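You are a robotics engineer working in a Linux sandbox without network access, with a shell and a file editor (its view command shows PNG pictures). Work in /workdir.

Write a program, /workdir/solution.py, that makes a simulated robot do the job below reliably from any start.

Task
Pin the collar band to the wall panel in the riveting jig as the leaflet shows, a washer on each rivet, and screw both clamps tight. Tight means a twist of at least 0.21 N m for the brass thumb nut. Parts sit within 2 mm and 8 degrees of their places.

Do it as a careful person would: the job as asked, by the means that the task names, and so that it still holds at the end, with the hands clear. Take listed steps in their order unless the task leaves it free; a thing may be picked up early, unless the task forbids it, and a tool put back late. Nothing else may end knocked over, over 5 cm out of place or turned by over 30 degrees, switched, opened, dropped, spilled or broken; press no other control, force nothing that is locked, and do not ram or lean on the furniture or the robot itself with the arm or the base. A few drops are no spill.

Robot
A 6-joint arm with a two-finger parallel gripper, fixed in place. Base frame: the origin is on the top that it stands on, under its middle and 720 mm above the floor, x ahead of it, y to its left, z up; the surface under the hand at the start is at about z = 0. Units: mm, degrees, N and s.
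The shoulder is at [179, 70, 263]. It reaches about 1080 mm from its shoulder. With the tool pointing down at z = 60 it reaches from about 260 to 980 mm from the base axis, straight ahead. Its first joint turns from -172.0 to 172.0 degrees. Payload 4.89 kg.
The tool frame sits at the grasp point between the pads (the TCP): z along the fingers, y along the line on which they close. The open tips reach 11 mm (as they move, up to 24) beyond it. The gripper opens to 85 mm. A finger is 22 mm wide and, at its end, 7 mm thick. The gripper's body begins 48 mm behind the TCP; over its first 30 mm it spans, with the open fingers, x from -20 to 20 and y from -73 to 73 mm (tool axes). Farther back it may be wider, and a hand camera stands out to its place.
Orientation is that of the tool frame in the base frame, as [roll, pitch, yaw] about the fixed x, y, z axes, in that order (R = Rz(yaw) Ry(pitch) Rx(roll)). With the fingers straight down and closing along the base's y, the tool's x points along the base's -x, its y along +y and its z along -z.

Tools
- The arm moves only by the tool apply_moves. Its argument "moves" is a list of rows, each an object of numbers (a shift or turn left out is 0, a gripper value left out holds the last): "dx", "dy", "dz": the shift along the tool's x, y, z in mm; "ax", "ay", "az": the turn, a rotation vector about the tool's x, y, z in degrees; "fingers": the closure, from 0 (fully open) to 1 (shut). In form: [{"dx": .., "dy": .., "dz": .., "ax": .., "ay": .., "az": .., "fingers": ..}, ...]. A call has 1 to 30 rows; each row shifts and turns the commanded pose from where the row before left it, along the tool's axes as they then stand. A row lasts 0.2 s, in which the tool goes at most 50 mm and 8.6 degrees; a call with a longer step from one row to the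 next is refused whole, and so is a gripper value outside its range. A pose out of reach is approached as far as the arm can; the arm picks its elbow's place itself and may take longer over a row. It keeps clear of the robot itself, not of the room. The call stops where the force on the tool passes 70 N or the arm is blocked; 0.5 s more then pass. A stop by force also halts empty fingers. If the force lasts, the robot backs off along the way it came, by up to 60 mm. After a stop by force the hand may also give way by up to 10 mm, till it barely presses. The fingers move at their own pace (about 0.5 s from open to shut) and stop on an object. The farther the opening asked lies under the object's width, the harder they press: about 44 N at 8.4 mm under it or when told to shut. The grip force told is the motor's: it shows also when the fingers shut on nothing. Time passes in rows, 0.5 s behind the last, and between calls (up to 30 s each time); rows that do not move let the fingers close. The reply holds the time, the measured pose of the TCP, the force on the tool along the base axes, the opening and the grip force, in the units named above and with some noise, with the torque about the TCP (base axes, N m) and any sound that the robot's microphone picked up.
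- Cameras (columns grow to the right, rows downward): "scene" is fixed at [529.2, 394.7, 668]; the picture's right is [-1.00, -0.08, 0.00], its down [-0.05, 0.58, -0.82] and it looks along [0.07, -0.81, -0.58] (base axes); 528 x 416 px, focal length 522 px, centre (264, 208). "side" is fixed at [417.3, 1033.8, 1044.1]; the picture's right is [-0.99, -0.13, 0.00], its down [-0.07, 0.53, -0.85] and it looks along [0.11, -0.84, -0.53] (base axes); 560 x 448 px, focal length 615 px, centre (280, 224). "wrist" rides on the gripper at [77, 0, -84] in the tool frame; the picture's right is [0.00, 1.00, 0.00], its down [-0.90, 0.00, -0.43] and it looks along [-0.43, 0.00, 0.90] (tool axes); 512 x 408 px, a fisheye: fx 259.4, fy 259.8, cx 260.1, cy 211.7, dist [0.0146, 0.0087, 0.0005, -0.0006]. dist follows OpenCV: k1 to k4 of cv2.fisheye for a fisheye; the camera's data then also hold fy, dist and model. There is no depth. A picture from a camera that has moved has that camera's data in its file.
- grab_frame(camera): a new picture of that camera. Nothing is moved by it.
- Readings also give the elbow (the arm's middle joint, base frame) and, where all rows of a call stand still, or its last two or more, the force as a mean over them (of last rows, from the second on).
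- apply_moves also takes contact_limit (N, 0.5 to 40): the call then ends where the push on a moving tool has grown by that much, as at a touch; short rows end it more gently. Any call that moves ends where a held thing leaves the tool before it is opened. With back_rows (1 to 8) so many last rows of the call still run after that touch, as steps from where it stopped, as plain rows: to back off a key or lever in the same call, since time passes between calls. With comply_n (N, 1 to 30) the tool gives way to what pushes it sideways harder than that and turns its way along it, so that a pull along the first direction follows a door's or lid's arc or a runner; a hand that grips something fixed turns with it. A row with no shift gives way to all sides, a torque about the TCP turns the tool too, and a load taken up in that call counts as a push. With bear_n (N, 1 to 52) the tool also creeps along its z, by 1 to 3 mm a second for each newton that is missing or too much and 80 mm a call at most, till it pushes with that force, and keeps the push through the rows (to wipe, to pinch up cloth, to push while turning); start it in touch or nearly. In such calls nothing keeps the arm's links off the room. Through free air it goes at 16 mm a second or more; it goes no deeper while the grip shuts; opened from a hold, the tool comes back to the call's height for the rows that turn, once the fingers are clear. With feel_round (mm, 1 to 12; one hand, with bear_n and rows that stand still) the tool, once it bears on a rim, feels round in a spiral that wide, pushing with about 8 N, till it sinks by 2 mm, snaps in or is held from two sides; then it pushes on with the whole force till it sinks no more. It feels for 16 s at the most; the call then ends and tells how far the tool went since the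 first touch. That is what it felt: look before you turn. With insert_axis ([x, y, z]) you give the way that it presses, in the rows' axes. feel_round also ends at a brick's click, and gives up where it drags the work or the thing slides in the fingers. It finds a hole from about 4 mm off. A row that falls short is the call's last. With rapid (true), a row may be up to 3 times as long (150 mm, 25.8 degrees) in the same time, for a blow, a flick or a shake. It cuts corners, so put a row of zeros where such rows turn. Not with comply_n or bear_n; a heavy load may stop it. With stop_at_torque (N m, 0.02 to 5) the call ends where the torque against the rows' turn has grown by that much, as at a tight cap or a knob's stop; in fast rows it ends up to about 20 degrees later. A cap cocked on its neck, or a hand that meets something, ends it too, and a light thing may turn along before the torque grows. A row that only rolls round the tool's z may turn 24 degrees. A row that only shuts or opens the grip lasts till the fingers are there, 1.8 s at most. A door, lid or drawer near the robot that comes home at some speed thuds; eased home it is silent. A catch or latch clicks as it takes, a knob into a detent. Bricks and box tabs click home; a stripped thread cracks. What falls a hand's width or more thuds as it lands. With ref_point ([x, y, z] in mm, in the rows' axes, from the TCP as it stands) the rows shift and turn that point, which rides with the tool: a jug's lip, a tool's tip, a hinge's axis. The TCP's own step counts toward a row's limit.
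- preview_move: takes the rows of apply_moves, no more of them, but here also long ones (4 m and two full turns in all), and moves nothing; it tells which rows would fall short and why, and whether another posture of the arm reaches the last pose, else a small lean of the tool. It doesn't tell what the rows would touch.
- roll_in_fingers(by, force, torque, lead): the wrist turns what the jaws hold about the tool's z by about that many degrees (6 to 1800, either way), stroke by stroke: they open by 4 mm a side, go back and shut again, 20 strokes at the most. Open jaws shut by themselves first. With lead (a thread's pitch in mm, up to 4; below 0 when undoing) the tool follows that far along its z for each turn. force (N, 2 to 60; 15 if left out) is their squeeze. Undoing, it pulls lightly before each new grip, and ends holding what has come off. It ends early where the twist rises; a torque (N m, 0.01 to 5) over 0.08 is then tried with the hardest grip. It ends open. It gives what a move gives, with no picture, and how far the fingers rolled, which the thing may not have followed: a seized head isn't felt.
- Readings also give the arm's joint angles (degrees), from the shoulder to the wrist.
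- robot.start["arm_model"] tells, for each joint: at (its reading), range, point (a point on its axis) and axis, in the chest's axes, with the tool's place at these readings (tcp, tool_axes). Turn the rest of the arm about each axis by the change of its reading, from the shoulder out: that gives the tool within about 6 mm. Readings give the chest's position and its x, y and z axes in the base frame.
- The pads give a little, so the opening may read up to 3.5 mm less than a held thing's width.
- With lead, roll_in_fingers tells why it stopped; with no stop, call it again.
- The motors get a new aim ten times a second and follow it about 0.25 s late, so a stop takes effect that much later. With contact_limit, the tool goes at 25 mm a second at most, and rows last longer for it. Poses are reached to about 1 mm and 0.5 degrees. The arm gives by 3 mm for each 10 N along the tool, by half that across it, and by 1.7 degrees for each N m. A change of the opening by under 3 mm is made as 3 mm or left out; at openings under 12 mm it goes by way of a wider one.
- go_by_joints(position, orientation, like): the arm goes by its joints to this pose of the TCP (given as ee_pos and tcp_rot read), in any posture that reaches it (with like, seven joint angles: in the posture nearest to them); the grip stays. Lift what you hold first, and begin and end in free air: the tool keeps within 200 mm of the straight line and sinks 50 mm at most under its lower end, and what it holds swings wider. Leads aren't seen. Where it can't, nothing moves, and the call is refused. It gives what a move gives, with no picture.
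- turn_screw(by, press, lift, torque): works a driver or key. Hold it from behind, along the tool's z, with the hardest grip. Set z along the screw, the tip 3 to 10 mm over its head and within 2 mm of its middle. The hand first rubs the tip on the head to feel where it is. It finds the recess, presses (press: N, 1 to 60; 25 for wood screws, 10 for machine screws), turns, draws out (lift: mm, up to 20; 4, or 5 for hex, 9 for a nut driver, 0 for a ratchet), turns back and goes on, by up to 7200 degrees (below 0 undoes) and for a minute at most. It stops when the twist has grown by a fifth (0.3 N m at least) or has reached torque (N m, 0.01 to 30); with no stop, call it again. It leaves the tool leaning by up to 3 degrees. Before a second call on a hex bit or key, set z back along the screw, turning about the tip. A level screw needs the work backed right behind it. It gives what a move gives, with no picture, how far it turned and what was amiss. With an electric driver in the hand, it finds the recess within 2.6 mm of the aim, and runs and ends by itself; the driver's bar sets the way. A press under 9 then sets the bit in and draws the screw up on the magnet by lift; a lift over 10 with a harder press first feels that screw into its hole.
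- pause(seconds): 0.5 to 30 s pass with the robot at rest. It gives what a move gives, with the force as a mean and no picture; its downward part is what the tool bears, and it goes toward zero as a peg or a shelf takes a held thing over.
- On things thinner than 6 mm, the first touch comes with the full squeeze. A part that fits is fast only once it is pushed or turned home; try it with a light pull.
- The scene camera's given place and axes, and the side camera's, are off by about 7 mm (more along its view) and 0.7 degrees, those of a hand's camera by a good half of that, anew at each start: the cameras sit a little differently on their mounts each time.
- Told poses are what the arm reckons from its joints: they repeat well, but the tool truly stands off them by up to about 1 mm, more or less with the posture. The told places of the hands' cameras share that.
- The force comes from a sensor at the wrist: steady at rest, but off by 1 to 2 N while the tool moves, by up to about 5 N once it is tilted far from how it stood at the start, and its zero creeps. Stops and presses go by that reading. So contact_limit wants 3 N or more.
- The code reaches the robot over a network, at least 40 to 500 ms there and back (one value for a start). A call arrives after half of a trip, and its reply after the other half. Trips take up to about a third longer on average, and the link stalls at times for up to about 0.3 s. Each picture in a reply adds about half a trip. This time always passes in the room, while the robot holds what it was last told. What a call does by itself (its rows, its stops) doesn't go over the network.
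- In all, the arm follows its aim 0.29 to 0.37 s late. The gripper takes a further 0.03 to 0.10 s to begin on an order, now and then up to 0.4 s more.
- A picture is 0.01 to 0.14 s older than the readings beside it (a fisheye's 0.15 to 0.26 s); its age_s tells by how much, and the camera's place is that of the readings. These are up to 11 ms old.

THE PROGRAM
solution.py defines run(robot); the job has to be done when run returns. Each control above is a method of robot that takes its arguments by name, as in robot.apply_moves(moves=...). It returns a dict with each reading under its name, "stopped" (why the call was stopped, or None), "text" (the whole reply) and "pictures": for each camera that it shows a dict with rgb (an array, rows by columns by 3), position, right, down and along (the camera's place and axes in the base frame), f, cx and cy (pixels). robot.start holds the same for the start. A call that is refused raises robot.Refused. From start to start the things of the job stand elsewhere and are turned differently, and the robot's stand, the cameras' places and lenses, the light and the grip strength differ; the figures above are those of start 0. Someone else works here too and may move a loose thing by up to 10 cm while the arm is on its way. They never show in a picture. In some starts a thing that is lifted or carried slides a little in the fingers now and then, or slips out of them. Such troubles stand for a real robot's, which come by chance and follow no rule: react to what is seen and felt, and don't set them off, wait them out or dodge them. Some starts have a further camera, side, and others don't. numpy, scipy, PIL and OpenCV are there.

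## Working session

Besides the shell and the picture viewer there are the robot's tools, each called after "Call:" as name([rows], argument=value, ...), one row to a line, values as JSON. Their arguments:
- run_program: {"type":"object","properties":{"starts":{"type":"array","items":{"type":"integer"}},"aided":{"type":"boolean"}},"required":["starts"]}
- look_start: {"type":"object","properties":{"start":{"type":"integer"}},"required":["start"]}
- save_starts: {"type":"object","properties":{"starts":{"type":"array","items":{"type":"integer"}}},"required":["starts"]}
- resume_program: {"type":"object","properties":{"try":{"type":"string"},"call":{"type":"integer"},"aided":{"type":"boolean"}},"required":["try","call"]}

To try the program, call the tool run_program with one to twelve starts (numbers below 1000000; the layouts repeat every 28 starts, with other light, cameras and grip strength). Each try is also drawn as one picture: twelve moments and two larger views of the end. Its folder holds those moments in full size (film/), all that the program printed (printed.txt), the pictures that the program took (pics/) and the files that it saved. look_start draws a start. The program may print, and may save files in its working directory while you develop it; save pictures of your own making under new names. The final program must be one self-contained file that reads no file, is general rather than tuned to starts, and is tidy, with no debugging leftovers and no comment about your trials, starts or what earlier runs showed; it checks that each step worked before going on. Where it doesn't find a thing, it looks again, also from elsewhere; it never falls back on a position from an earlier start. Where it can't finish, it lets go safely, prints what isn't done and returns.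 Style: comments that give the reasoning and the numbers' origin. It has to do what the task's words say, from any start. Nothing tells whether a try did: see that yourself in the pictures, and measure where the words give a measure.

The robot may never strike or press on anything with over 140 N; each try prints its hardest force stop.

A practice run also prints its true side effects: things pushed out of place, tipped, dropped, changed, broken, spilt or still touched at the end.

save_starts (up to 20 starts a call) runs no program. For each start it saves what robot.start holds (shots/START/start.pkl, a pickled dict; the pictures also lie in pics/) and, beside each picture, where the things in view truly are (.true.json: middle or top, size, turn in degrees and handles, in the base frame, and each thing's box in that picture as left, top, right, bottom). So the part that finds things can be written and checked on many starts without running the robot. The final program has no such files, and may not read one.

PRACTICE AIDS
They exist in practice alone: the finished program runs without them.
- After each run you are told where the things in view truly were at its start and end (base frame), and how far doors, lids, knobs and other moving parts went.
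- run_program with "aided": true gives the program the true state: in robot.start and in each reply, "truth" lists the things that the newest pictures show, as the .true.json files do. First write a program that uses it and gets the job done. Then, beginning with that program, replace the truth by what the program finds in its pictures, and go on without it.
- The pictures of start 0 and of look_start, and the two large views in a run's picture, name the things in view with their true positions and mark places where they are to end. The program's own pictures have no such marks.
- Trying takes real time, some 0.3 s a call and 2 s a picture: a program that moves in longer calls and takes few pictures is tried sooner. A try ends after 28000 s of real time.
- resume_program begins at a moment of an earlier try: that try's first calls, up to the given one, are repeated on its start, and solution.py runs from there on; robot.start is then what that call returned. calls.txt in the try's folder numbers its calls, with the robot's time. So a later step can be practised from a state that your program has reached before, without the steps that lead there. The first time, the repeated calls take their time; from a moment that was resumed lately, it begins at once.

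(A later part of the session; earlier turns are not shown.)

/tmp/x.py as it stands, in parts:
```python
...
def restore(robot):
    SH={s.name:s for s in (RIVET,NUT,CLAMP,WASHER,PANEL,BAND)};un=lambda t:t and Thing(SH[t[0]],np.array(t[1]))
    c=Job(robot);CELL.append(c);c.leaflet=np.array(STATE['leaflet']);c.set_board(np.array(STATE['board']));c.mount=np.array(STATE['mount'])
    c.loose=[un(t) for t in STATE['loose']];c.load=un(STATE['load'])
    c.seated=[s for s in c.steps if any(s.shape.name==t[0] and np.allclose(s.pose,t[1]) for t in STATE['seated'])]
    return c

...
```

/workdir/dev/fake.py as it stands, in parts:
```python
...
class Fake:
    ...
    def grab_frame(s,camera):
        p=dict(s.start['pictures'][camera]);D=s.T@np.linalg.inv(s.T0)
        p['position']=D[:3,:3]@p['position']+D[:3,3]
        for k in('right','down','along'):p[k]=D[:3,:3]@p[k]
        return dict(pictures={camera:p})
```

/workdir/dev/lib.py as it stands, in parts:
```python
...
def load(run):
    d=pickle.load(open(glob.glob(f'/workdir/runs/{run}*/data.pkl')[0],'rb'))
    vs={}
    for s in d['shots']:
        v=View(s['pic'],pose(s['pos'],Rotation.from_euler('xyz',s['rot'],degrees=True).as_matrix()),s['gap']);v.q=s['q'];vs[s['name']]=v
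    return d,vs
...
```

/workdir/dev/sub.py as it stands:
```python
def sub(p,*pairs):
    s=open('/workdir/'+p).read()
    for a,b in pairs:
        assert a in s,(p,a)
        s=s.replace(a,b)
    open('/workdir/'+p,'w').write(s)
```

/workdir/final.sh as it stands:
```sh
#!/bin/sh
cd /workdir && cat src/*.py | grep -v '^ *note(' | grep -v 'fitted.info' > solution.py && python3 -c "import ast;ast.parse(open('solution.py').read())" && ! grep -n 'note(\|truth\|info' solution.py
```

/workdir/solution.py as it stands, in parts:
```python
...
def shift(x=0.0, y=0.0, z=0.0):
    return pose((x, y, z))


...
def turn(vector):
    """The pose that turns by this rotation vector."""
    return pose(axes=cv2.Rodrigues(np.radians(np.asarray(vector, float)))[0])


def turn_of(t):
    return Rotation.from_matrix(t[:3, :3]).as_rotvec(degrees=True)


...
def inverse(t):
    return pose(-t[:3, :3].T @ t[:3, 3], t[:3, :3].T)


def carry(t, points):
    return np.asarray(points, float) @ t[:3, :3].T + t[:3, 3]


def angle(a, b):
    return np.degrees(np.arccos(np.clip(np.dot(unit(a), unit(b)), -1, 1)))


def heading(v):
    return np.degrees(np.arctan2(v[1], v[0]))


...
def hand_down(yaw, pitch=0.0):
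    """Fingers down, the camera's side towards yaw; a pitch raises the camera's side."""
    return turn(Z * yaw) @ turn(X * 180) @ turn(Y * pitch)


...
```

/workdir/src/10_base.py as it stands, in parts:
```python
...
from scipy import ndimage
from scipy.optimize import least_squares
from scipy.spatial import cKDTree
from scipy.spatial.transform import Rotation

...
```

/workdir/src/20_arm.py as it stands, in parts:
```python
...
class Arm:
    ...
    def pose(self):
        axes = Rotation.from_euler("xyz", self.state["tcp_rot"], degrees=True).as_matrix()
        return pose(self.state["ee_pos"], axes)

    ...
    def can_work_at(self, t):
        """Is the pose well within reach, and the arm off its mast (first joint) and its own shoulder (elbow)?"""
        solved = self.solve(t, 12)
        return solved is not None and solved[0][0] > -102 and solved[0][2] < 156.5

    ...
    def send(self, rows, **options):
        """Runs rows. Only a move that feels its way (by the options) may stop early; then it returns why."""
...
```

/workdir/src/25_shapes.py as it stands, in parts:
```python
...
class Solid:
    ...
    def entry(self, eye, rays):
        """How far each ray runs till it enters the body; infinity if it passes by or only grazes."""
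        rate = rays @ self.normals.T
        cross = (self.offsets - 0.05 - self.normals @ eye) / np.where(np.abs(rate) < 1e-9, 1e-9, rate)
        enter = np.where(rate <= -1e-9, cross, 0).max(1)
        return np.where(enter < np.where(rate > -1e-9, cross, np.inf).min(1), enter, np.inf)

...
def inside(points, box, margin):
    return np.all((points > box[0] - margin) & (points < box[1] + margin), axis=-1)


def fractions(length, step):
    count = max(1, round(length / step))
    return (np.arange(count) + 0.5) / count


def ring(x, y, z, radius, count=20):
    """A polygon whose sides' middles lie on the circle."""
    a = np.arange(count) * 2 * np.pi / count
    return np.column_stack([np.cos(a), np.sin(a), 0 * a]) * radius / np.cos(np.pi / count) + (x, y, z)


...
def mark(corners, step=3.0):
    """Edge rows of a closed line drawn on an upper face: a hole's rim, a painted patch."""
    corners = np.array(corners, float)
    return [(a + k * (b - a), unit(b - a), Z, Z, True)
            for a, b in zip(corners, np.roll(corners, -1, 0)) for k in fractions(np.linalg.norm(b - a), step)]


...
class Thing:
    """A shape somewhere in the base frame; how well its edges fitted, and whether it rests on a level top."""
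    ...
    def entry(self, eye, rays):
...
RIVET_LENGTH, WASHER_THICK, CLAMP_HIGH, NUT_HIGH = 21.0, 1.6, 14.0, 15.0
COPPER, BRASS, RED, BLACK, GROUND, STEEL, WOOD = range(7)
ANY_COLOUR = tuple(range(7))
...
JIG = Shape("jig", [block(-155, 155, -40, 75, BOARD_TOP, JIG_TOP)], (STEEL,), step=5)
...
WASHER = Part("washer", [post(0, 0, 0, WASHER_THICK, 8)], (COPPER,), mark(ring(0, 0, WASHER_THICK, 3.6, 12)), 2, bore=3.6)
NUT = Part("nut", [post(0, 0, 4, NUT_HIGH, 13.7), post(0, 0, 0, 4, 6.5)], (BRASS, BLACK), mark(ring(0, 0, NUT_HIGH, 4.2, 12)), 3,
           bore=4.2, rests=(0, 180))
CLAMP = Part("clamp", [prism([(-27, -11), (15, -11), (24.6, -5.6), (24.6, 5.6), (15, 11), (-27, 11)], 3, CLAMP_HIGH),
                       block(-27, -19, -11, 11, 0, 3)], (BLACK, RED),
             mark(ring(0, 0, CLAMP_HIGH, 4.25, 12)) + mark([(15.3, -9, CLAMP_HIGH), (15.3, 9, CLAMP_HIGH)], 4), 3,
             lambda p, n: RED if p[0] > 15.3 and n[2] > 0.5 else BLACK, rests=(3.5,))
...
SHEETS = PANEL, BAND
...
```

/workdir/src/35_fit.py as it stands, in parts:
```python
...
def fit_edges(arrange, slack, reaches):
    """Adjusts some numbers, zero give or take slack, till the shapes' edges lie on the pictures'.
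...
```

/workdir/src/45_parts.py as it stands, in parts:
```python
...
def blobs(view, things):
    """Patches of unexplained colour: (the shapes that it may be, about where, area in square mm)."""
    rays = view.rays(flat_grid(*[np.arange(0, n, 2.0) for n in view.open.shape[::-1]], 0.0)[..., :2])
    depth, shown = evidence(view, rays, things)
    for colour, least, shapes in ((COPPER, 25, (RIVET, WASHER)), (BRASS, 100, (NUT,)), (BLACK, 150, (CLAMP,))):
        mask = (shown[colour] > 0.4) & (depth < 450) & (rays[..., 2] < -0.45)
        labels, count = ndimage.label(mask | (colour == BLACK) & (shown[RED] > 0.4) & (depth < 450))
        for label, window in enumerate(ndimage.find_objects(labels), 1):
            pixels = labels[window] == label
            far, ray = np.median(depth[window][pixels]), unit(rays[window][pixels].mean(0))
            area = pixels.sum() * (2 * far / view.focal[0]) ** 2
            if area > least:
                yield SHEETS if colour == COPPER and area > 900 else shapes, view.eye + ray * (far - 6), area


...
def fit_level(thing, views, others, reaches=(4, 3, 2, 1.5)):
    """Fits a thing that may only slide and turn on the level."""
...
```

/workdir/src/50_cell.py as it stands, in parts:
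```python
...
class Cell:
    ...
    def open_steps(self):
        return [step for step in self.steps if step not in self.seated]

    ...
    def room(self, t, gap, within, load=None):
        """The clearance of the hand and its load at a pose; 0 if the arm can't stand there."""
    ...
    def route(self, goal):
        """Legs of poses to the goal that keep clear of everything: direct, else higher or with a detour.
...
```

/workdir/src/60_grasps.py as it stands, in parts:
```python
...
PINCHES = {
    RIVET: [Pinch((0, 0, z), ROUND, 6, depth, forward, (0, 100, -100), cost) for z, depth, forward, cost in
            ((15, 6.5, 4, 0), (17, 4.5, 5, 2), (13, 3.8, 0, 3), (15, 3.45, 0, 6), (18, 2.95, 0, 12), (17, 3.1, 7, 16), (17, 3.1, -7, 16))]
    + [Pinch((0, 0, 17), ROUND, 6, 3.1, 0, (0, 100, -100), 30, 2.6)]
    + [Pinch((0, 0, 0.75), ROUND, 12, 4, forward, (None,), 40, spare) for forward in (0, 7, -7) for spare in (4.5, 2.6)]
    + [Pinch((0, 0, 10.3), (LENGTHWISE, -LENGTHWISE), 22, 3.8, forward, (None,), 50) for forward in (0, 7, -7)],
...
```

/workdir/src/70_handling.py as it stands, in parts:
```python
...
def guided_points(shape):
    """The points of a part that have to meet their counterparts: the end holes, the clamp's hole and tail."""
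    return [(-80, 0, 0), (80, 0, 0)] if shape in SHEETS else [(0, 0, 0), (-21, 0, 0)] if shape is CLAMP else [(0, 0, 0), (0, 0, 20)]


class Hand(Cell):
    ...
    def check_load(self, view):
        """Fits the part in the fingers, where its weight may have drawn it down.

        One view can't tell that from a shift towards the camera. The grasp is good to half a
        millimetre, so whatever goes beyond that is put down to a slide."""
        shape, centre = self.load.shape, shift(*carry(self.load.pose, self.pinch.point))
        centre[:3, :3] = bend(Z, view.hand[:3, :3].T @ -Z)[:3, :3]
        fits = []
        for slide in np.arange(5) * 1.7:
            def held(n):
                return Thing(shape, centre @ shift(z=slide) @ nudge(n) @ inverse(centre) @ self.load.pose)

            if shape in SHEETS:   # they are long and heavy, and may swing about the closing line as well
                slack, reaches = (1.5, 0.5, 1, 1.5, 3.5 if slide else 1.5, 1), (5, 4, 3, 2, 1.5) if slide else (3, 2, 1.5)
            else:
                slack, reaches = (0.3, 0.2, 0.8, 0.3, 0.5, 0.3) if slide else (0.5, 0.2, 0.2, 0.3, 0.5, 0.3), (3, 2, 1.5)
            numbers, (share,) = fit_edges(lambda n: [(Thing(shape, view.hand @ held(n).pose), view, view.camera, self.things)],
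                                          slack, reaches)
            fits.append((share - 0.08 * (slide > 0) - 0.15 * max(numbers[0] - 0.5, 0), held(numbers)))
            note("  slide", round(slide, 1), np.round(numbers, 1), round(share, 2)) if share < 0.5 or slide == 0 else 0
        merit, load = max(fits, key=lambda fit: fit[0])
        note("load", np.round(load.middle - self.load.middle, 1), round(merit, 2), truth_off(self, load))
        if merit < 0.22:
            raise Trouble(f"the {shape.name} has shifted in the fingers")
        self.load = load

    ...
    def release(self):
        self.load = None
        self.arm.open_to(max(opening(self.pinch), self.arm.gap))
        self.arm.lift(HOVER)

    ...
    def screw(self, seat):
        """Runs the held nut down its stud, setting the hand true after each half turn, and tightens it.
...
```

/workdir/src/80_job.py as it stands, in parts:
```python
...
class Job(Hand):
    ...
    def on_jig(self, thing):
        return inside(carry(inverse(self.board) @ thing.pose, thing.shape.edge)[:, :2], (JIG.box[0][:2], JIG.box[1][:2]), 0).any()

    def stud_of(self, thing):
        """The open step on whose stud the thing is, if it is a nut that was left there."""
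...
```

```bash
cd /workdir && grep -n '.\{121,\}' src/*.py | grep -v "note(\|fitted.info" | sed 's/^src\/\([0-9]*\)_[a-z]*.py/\1/'
```

```text
20:73:        crook, cuff, knuckle = self.upper * (np.sin(lift) * out + np.cos(lift) * Z), r * out + h * Z, wrist - self.knuckle * link
20:127:        return [dict(zip(("dx", "dy", "dz", "ax", "ay", "az"), map(float, (*step[:3, 3], *turn_of(step))))) for step in steps]
25:50:                along, across = fractions(np.linalg.norm(b - a), step), fractions(np.linalg.norm(c + d - a - b) / 2, step)
25:191:WALLS = Shape("walls", [block(-900, 1800, 400, 900, 0, 1500), block(-1200, -685, -900, 900, 0, 1500)], ANY_COLOUR, step=2000)
25:194:                                  [(-460, 152, 270), (0.5, 152, 270), (0.5, 200, 270), (-460, 200, 270)])], ANY_COLOUR, step=20)
25:213:RIVET = Part("rivet", [post(0, 0, 0, 1.5, 6), post(0, 0, 1.5, 19, 3), post(0, 0, 19, RIVET_LENGTH, 3, 2)], (COPPER,), (), 2,
25:215:WASHER = Part("washer", [post(0, 0, 0, WASHER_THICK, 8)], (COPPER,), mark(ring(0, 0, WASHER_THICK, 3.6, 12)), 2, bore=3.6)
25:216:NUT = Part("nut", [post(0, 0, 4, NUT_HIGH, 13.7), post(0, 0, 0, 4, 6.5)], (BRASS, BLACK), mark(ring(0, 0, NUT_HIGH, 4.2, 12)), 3,
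30:31:            self.open[np.hypot(*(np.indices(self.open.shape)[::-1] - self.centre[:, None, None])) > 1.04 * self.focal[0]] = 0
35:25:    slope = np.linalg.norm(profile[:, 2:] - profile[:, :-2], axis=-1) / np.linalg.norm(profile.mean(1, keepdims=True), axis=-1)
35:59:        rates = np.column_stack([(np.concatenate(misses(numbers + 0.01 * np.eye(len(slack))[i])) - miss) / 0.01 for i in free])
35:66:    return numbers, [np.sum((np.abs(miss) < 0.8) & (m[3] > 0.03)) / max(len(miss), 8) for miss, m in zip(misses(numbers), matches)]
45:41:        off = np.hypot(a - a0 - k * (a1 - a0), b - b0 - k * (b1 - b0)) + 0.3 * np.abs(bright - np.clip(bright, low, high))
45:96:        return np.array([np.sum(facing * self.shown.ravel()[cell + shape.paint * self.SIZE ** 2], 1), facing.sum(1)]) * shape.area
45:110:            axes = Rotation.from_euler("yz", [(rest, yaw) for yaw in random.uniform(0, 360, 600)], degrees=True).as_matrix()
45:130:    score = np.sum([patch.score(thing.shape, np.tile(thing.middle, (len(axes), 1)), axes)[0] for patch in patches], axis=0)
45:142:    return Thing(thing.shape, shift(*thing.middle) @ turn(Z * heading(up)) @ turn(Y * angle(up, Z)) @ shift(*-thing.shape.middle))
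45:191:        fits += [(*fit_level(flat, views, others, reaches), True) for flat in rested(start if shape in SHEETS else fits[0][0], near)]
45:229:                best = max(best, (score * fitted.fit ** 2 * (1 if fitted.rests else 0.5), fitted), key=lambda entry: entry[0])
50:10:           ((-170, 130), (-170, -110), (50, -130), (260, -130), (450, -100), (450, 60), (270, 50), (440, 220), (260, 220),
50:110:    def look_at(self, point, distance, unlike=(), yaws=range(0, 360, 15), sights=((20, 0), (12, 28), (12, -28), (-8, 0))):
50:117:            t = shift(*point) @ hand_down(yaw + heading(self.board[:3, 0]), pitch) @ shift(*-(self.eye + distance * sight))
50:124:            if in_sight and self.arm.can_work_at(t) and self.room(t, self.arm.gap, 15, self.load) >= 15 and self.route(t):
50:150:            views += filter(None, [self.look_at(carry(self.board, OVER_JIG), 210, sights=[(15, 0)], yaws=[facing + k * onward])])
50:170:        numbers, shares = fit_edges(arrange, [10, 10, 0, 0, 0, 3, 4, 4, 6, 0.5, 0.5, 0.5] + [0.3] * 3 * len(views), reaches)
50:190:            return thing.rests and thing not in doubted and fit_level(thing, showing, others, (2, 1.5))[1] > 0.75 * thing.fit
60:16:            ((15, 6.5, 4, 0), (17, 4.5, 5, 2), (13, 3.8, 0, 3), (15, 3.45, 0, 6), (18, 2.95, 0, 12), (17, 3.1, 7, 16), (17, 3.1, -7, 16))]
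60:130:    options = [(abs(wrap(yaw - heading(hand[:3, 0]))) / 30, shift(*spot) @ turn(Z * yaw) @ over) for yaw in range(0, 360, 30)]
60:153:    options = [(cost + rows_between(cell.arm.pose, hand) / 6, pinch, hand) for cost, pinch, hand in grasps(thing) if suits(pinch, hand)]
60:176:    ways = [(cost + more, pinch, hand, over) for cost, pinch, hand in usable_grasps(cell, thing, lambda *grasp: any(lays(*grasp)))
70:24:    return [(-80, 0, 0), (80, 0, 0)] if shape in SHEETS else [(0, 0, 0), (-21, 0, 0)] if shape is CLAMP else [(0, 0, 0), (0, 0, 20)]
70:103:                slack, reaches = (1.5, 0.5, 1, 1.5, 3.5 if slide else 1.5, 1), (5, 4, 3, 2, 1.5) if slide else (3, 2, 1.5)
70:105:                slack, reaches = (0.3, 0.2, 0.8, 0.3, 0.5, 0.3) if slide else (0.5, 0.2, 0.2, 0.3, 0.5, 0.3), (3, 2, 1.5)
70:106:            numbers, (share,) = fit_edges(lambda n: [(Thing(shape, view.hand @ held(n).pose), view, view.camera, self.things)],
70:122:            return [(Thing(t.shape, shift(*n) @ t.pose), view, view.camera, [o for o in others if o is not t]) for t in marks]
70:170:                sank = "sank" in (arm.send([{}] * 2, bear_n=8, feel_round=3, insert_axis=(-arm.pose[2, :3]).tolist()) or "")
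70:185:        stopped = self.arm.call(self.robot.roll_in_fingers, by=degrees, force=15, torque=torque, lead=np.sign(degrees) * LEAD)
70:227:            off = np.abs(carry(seen.pose, guided_points(thing.shape)) - carry(expected.pose, guided_points(thing.shape))).max()
80:17:        return inside(carry(inverse(self.board) @ thing.pose, thing.shape.edge)[:, :2], (JIG.box[0][:2], JIG.box[1][:2]), 0).any()
80:32:        """The part to take next: a nut left on a stud, or what lies in the way on the jig, or the likeliest of that shape."""
80:34:            wanted = [t for t in self.loose if self.stud_of(t)] or [t for t in self.loose if t.shape is shape or self.on_jig(t)]
80:108:        """Empties the hand and looks round the part that gave trouble; if that may have changed the jig, at that too."""
```

```bash
cd /workdir && cp solution.py /tmp/before.py && python3 - <<'E'
exec(open('dev/sub.py').read())
def brk(p,*marks):
    """each mark 'a¶b': break the line there, aligning with the innermost open bracket"""
    s=open('/workdir/'+p).read()
    for m in marks:
        a,b=m.split('¶');assert s.count(a+' '+b)==1,(p,m,s.count(a+' '+b))
        i=s.index(a+' '+b)+len(a);j=s.rfind('\n',0,i)+1;st=[]
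        for k,ch in enumerate(s[j:i]):
            if ch in '([{': st.append(k)
            elif ch in ')]}' and st: st.pop()
        ind=st[-1]+1 if st else len(s[j:i])-len(s[j:i].lstrip())
        s=s[:i]+'\n'+' '*ind+s[i+1:]
    open('/workdir/'+p,'w').write(s)
brk('src/20_arm.py','*turn_of(step)))))¶for step in steps]')
sub('src/20_arm.py',("        crook, cuff, knuckle = self.upper * (np.sin(lift) * out + np.cos(lift) * Z), r * out + h * Z, wrist - self.knuckle * link",
"        crook = self.upper * (np.sin(lift) * out + np.cos(lift) * Z)\n        cuff, knuckle = r * out + h * Z, wrist - self.knuckle * link"))
sub('src/25_shapes.py',("                along, across = fractions(np.linalg.norm(b - a), step), fractions(np.linalg.norm(c + d - a - b) / 2, step)",
"                along = fractions(np.linalg.norm(b - a), step)\n                across = fractions(np.linalg.norm(c + d - a - b) / 2, step)"),
("(-460, 200, 270)])], ANY_COLOUR, step=20)","(-460, 200, 270)])],\n                ANY_COLOUR, step=20)"),
("3, 2)], (COPPER,), (), 2,\n             rests=(0, 100))","3, 2)],\n             (COPPER,), (), 2, rests=(0, 100))"),
("(BRASS, BLACK), mark(ring(0, 0, NUT_HIGH, 4.2, 12)), 3,\n           bore=4.2","(BRASS, BLACK),\n           mark(ring(0, 0, NUT_HIGH, 4.2, 12)), 3, bore=4.2"))
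brk('src/25_shapes.py','900, 0, 1500)],¶ANY_COLOUR, step=2000)','8)], (COPPER,),¶mark(ring(0, 0, WASHER')
sub('src/30_view.py',("            self.open[np.hypot(*(np.indices(self.open.shape)[::-1] - self.centre[:, None, None])) > 1.04 * self.focal[0]] = 0",
"            radii = np.hypot(*(np.indices(self.open.shape)[::-1] - self.centre[:, None, None]))\n            self.open[radii > 1.04 * self.focal[0]] = 0"))
sub('src/35_fit.py',("    slope = np.linalg.norm(profile[:, 2:] - profile[:, :-2], axis=-1) / np.linalg.norm(profile.mean(1, keepdims=True), axis=-1)",
"    brightness = np.linalg.norm(profile.mean(1, keepdims=True), axis=-1)\n    slope = np.linalg.norm(profile[:, 2:] - profile[:, :-2], axis=-1) / brightness"))
brk('src/35_fit.py','- miss) / 0.01¶for i in free','max(len(miss), 8)¶for miss, m in')
sub('src/45_parts.py',("        off = np.hypot(a - a0 - k * (a1 - a0), b - b0 - k * (b1 - b0)) + 0.3 * np.abs(bright - np.clip(bright, low, high))",
"        off = np.hypot(a - a0 - k * (a1 - a0), b - b0 - k * (b1 - b0))\n        off += 0.3 * np.abs(bright - np.clip(bright, low, high))"),
("        return np.array([np.sum(facing * self.shown.ravel()[cell + shape.paint * self.SIZE ** 2], 1), facing.sum(1)]) * shape.area",
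"        shown = self.shown.ravel()[cell + shape.paint * self.SIZE ** 2]\n        return np.array([np.sum(facing * shown, 1), facing.sum(1)]) * shape.area"),
("""            axes = Rotation.from_euler("yz", [(rest, yaw) for yaw in random.uniform(0, 360, 600)], degrees=True).as_matrix()""",
"""            angles = [(rest, yaw) for yaw in random.uniform(0, 360, 600)]\n            axes = Rotation.from_euler("yz", angles, degrees=True).as_matrix()"""),
("    return Thing(thing.shape, shift(*thing.middle) @ turn(Z * heading(up)) @ turn(Y * angle(up, Z)) @ shift(*-thing.shape.middle))",
"    attitude = turn(Z * heading(up)) @ turn(Y * angle(up, Z))\n    return Thing(thing.shape, shift(*thing.middle) @ attitude @ shift(*-thing.shape.middle))"),
("                best = max(best, (score * fitted.fit ** 2 * (1 if fitted.rests else 0.5), fitted), key=lambda entry: entry[0])",
"                merit = score * fitted.fit ** 2 * (1 if fitted.rests else 0.5)\n                best = max(best, (merit, fitted), key=lambda entry: entry[0])"))
brk('src/45_parts.py','1)), axes)[0]¶for patch in patches], axis=0)\n    for _','reaches), True)¶for flat in')
sub('src/50_cell.py',("(440, 220), (260, 220),\n            (50, 200)))","(440, 220),\n            (260, 220), (50, 200)))"),
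("            t = shift(*point) @ hand_down(yaw + heading(self.board[:3, 0]), pitch) @ shift(*-(self.eye + distance * sight))",
"            attitude = hand_down(yaw + heading(self.board[:3, 0]), pitch)\n            t = shift(*point) @ attitude @ shift(*-(self.eye + distance * sight))"),
("            if in_sight and self.arm.can_work_at(t) and self.room(t, self.arm.gap, 15, self.load) >= 15 and self.route(t):",
"            if (in_sight and self.arm.can_work_at(t) and self.room(t, self.arm.gap, 15, self.load) >= 15\n                    and self.route(t)):"),
("        numbers, shares = fit_edges(arrange, [10, 10, 0, 0, 0, 3, 4, 4, 6, 0.5, 0.5, 0.5] + [0.3] * 3 * len(views), reaches)",
"        slack = [10, 10, 0, 0, 0, 3] + [4, 4, 6, 0.5, 0.5, 0.5] + [0.3] * 3 * len(views)\n        numbers, shares = fit_edges(arrange, slack, reaches)"),
("            return thing.rests and thing not in doubted and fit_level(thing, showing, others, (2, 1.5))[1] > 0.75 * thing.fit",
"            return (thing.rests and thing not in doubted\n                    and fit_level(thing, showing, others, (2, 1.5))[1] > 0.75 * thing.fit)"))
brk('src/50_cell.py','yaws=range(0, 360, 15),¶sights=','sights=[(15, 0)],¶yaws=[facing')
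brk('src/60_grasps.py','(18, 2.95, 0, 12),¶(17, 3.1, 7, 16)','@ over)¶for yaw in range','/ 6, pinch, hand)¶for cost, pinch','hand, over)¶for cost, pinch, hand in usable')
sub('src/70_handling.py',("    return [(-80, 0, 0), (80, 0, 0)] if shape in SHEETS else [(0, 0, 0), (-21, 0, 0)] if shape is CLAMP else [(0, 0, 0), (0, 0, 20)]",
"    if shape in SHEETS:\n        return [(-80, 0, 0), (80, 0, 0)]\n    return [(0, 0, 0), (-21, 0, 0) if shape is CLAMP else (0, 0, 20)]"),
("                slack, reaches = (1.5, 0.5, 1, 1.5, 3.5 if slide else 1.5, 1), (5, 4, 3, 2, 1.5) if slide else (3, 2, 1.5)",
"                slack = 1.5, 0.5, 1, 1.5, 3.5 if slide else 1.5, 1"),
("                slack, reaches = (0.3, 0.2, 0.8, 0.3, 0.5, 0.3) if slide else (0.5, 0.2, 0.2, 0.3, 0.5, 0.3), (3, 2, 1.5)",
"                slack = (0.3, 0.2, 0.8, 0.3, 0.5, 0.3) if slide else (0.5, 0.2, 0.2, 0.3, 0.5, 0.3)\n            reaches = (5, 4, 3, 2, 1.5) if slide and shape in SHEETS else (3, 2, 1.5)"),
("""fit_edges(lambda n: [(Thing(shape, view.hand @ held(n).pose), view, view.camera, self.things)],
                                          slack, reaches)""","""fit_edges(
                lambda n: [(Thing(shape, view.hand @ held(n).pose), view, view.camera, self.things)], slack, reaches)"""),
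("""                sank = "sank" in (arm.send([{}] * 2, bear_n=8, feel_round=3, insert_axis=(-arm.pose[2, :3]).tolist()) or "")""",
"""                felt = arm.send([{}] * 2, bear_n=8, feel_round=3, insert_axis=(-arm.pose[2, :3]).tolist())\n                sank = "sank" in (felt or "")"""),
("            off = np.abs(carry(seen.pose, guided_points(thing.shape)) - carry(expected.pose, guided_points(thing.shape))).max()",
"            points = guided_points(thing.shape)\n            off = np.abs(carry(seen.pose, points) - carry(expected.pose, points)).max()"))
brk('src/70_handling.py','if o is not t])¶for t in marks','torque=torque,¶lead=')
sub('src/80_job.py',("        return inside(carry(inverse(self.board) @ thing.pose, thing.shape.edge)[:, :2], (JIG.box[0][:2], JIG.box[1][:2]), 0).any()",
"        outline = carry(inverse(self.board) @ thing.pose, thing.shape.edge)[:, :2]\n        return inside(outline, (JIG.box[0][:2], JIG.box[1][:2]), 0).any()"),
("The part to take next: a nut left on a stud, or what lies in the way on the jig, or the likeliest of that shape.","The next part: a nut left on a stud, else what lies about on the jig, else the likeliest of that shape."),
("            wanted = [t for t in self.loose if self.stud_of(t)] or [t for t in self.loose if t.shape is shape or self.on_jig(t)]",
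"            wanted = ([t for t in self.loose if self.stud_of(t)]\n                      or [t for t in self.loose if t.shape is shape or self.on_jig(t)])"),
("Empties the hand and looks round the part that gave trouble; if that may have changed the jig, at that too.","Empties the hand and looks round the part that gave trouble, and at the jig if that may have changed."))
E
./final.sh; awk 'length>120' solution.py; python3 dev/smoke.py | tr '\n' ' ' | cut -c1-900; python3 - <<'E'
import ast,re
s=open('/workdir/solution.py').read();t=ast.parse(s)
names=[n.name for n in ast.walk(t) if isinstance(n,(ast.FunctionDef,ast.ClassDef))]+[x.id for n in t.body if isinstance(n,ast.Assign) for y in n.targets for x in ast.walk(y) if isinstance(x,ast.Name)]
print('\nunused',[n for n in names if len(re.findall(r'\b'+n+r'\b',s))<2])
print([m for m in ('collections','functools','itertools','ndimage','least_squares','cKDTree') if len(re.findall(r'\b'+m+r'\b',s))<2])
E
```

```text
rivet    load [-0.3  0.   0.5] 0.81     in -1.5 of 2.4 False [0.0, 0.0, 0.0] 9.0 0 panel    load [-0.   0.4 -0.5] 0.87     in -1.5 of 18.6 False [0.0, 0.0, 0.0] 0.1 5 band    load [ 0.3  0.6 -0. ] 0.75     in -1.7 of 17.2 False [0.0, 0.0, 0.0] 0.1 6 washer    load [-0.6  0.1 -0.1] 0.89     in -0.0 of 7.3 False [0.0, 0.0, 0.0] 0.1 7 clamp    load [-0.2  0.2 -0.1] 0.7     in -1.5 of 22.0 False [0.0, 0.0, 0.0] 0.1 12 nut    load [0.4 0.5 0.1] 0.68     in -1.5 of 11.0 False [0.0, 0.0, 0.0]    roll 180 71.7 None [180.    0.  164.8]    roll 180 73.0 None [180.    0.  164.8]    roll 180 73.0 None [180.    0.  164.8]    roll 180 73.0 None [180.    0.  164.8]    roll 180 73.0 None [180.    0.  164.8]    roll 180 73.0 None [180.    0.  164.8]    roll 180 73.0 None [180.    0.  164.8]    roll 180 73.0 None [180.    0.  164.8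]    roll 180 73.0 None [180.    0.  164.8]    roll 180 73.0 None [180.    

unused []
['least_squares', 'cKDTree']
```

```bash
cd /workdir && python3 - <<'E'
exec(open('dev/sub.py').read())
sub('src/10_base.py',("from scipy.optimize import least_squares\nfrom scipy.spatial import cKDTree\n",""))
sub('src/45_parts.py',("labels, count = ndimage.label","labels, _ = ndimage.label"))
E
cat > dev/exp3.py <<'E'
def _run(robot):
    robot.start.setdefault('pictures',{})
    if 'wrist' not in robot.start['pictures']: robot.start['pictures']['wrist']=robot.grab_frame(camera='wrist')['pictures']['wrist']
    c=restore(robot);arm=c.arm;step=c.open_steps[0]
    c.pinch=PINCHES[NUT][0];c.empty_gap=14;c.origin=c.load.pose;c.touched=True;c.focus=step.middle
    c.screw(step.pose);c.release()
E
cat dev/trace.py /tmp/st.py dev/exp3.py > /tmp/x.py; ./build.sh /tmp/x.py
```

```text
(no output)
```

Call:
resume_program(try="021_start136", call=683, aided=true)

```text
start 136: the program ran to its end; ended at 1190 s after 40 calls; force stops 0; side effects: none; picture: runs/025_start136/film.png
truly, at the start (base frame, mm): toothed wall panel middle [393.0, -142.0, 28.0], turned -90.0 degrees; lipped collar band middle [286.0, -142.0, 27.0], turned -90.0 degrees; flat-head rivet middle [196.0, -437.0, 23.0], turned 127.0 degrees; copper washer middle [290.0, -645.0, 25.0], turned -90.0 degrees; flat-head rivet middle [332.0, -797.0, 23.0], turned 105.0 degrees; copper washer middle [290.0, -691.0, 25.0], turned -90.0 degrees; flat-head rivet middle [404.0, -603.0, 23.0], turned -107.0 degrees; copper washer middle [290.0, -737.0, 25.0], turned -90.0 degrees; flat-head rivet middle [413.0, -560.0, 23.0], turned -97.0 degrees; copper washer middle [290.0, -783.0, 25.0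], turned -90.0 degrees; flat-head rivet middle [207.0, -703.0, 23.0], turned 173.0 degrees; copper washer middle [290.0, -829.0, 25.0], turned -90.0 degrees; strap clamp middle [398.0, -733.0, 18.0], turned 91.0 degrees; strap clamp middle [405.0, -641.0, 18.0], turned 5.0 degrees; brass thumb nut middle [195.0, -254.0, 20.0], turned 4.0 degrees; brass thumb nut middle [439.0, -454.0, 20.0], turned 5.0 degrees
truly, at the end (base frame, mm): toothed wall panel middle [313.0, -440.0, 38.0], turned -90.0 degrees; lipped collar band middle [281.0, -440.0, 38.0], turned -90.0 degrees; flat-head rivet middle [285.0, -360.0, 38.0], turned 126.0 degrees; copper washer middle [285.0, -480.0, 33.0], turned -88.0 degrees; flat-head rivet middle [285.0, -520.0, 38.0], turned 113.0 degrees; copper washer middle [285.0, -440.0, 33.0], turned -66.0 degrees; flat-head rivet middle [285.0, -480.0, 38.0], turned -106.0 degrees; copper washer middle [286.0, -520.0, 33.0], turned -72.0 degrees; flat-head rivet middle [285.0, -400.0, 38.0], turned -96.0 degrees; copper washer middle [285.0, -360.0, 33.0], turned -112.0 degrees; flat-head rivet middle [285.0, -440.0, 38.0], turned -179.0 degrees; copper washer middle [285.0, -400.0, 33.0], turned -65.0 degrees; strap clamp middle [285.0, -563.0, 37.0], turned -90.0 degrees; strap clamp middle [285.0, -315.0, 37.0], turned 90.0 degrees; brass thumb nut middle [416.0, -261.0, 20.0], turned 1.0 degrees; brass thumb nut middle [285.0, -317.0, 51.0], turned -24.0 degrees
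A nut is tight: its twist reached 0.22 N m.
seated 14 sim 1190 real 1058 pics 0 troubles 0
```

```bash
cd /workdir; grep -v "anchor\|sits\|STOP" runs/024_start136/log.txt | cut -c1-110; ./final.sh
```

```text
grep: runs/024_start136/log.txt: No such file or directory
```

```bash
cd /workdir && grep -v "anchor\|sits\|STOP" runs/025_start136/log.txt | cut -c1-110; ./final.sh && tail -3 solution.py && wc -l solution.py
```

```text
  968 c1 p0 roll 180.0 79.1 None [-179.9   -0.1   30. ]
  982 c3 p0 roll 180.0 78.3 None [-179.8    0.1   30.2]
  996 c5 p0 roll 180.0 77.8 None [179.9   0.   30. ]
 1011 c7 p0 roll 180.0 77.6 None [179.9   0.   30. ]
 1026 c9 p0 roll 180.0 77.2 None [179.9   0.1  30.2]
 1040 c11 p0 roll 180.0 76.7 None [-180.     0.1   29.8]
 1055 c13 p0 roll 180.0 76.1 None [-180.    -0.1   30.1]
 1070 c15 p0 roll 180.0 75.9 None [-179.9    0.1   29.9]
 1085 c17 p0 roll 180.0 73.8 None [179.8   0.   30.1]
 1100 c19 p0 roll 180.0 73.2 None [-180.    -0.1   29.8]
 1115 c21 p0 roll 180.0 72.8 None [179.8   0.   30. ]
 1129 c23 p0 roll 180.0 72.2 None [-179.7   -0.4   30.1]
 1148 c25 p0 roll 8.0 72.7 the twist at the wrist rose to the torque asked for [-179.8   -0.3 -174.7]
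 1162 c29 p0 tighten 0.32 21.3 None [0.01, -0.06, 0.1]
 1176 c33 p0 tighten 0.27 20.8 None [0.08, 0.04, 0.11]
 1187 c37 p0 tighten 0.22 20.7 stopped in row 22: the torque grew by the amount asked; the commanded pose is n
        except Trouble as trouble:
            print("The hand could not get clear:", trouble)
            robot.apply_moves(moves=[{"fingers": 0.5}])
1776 solution.py
```

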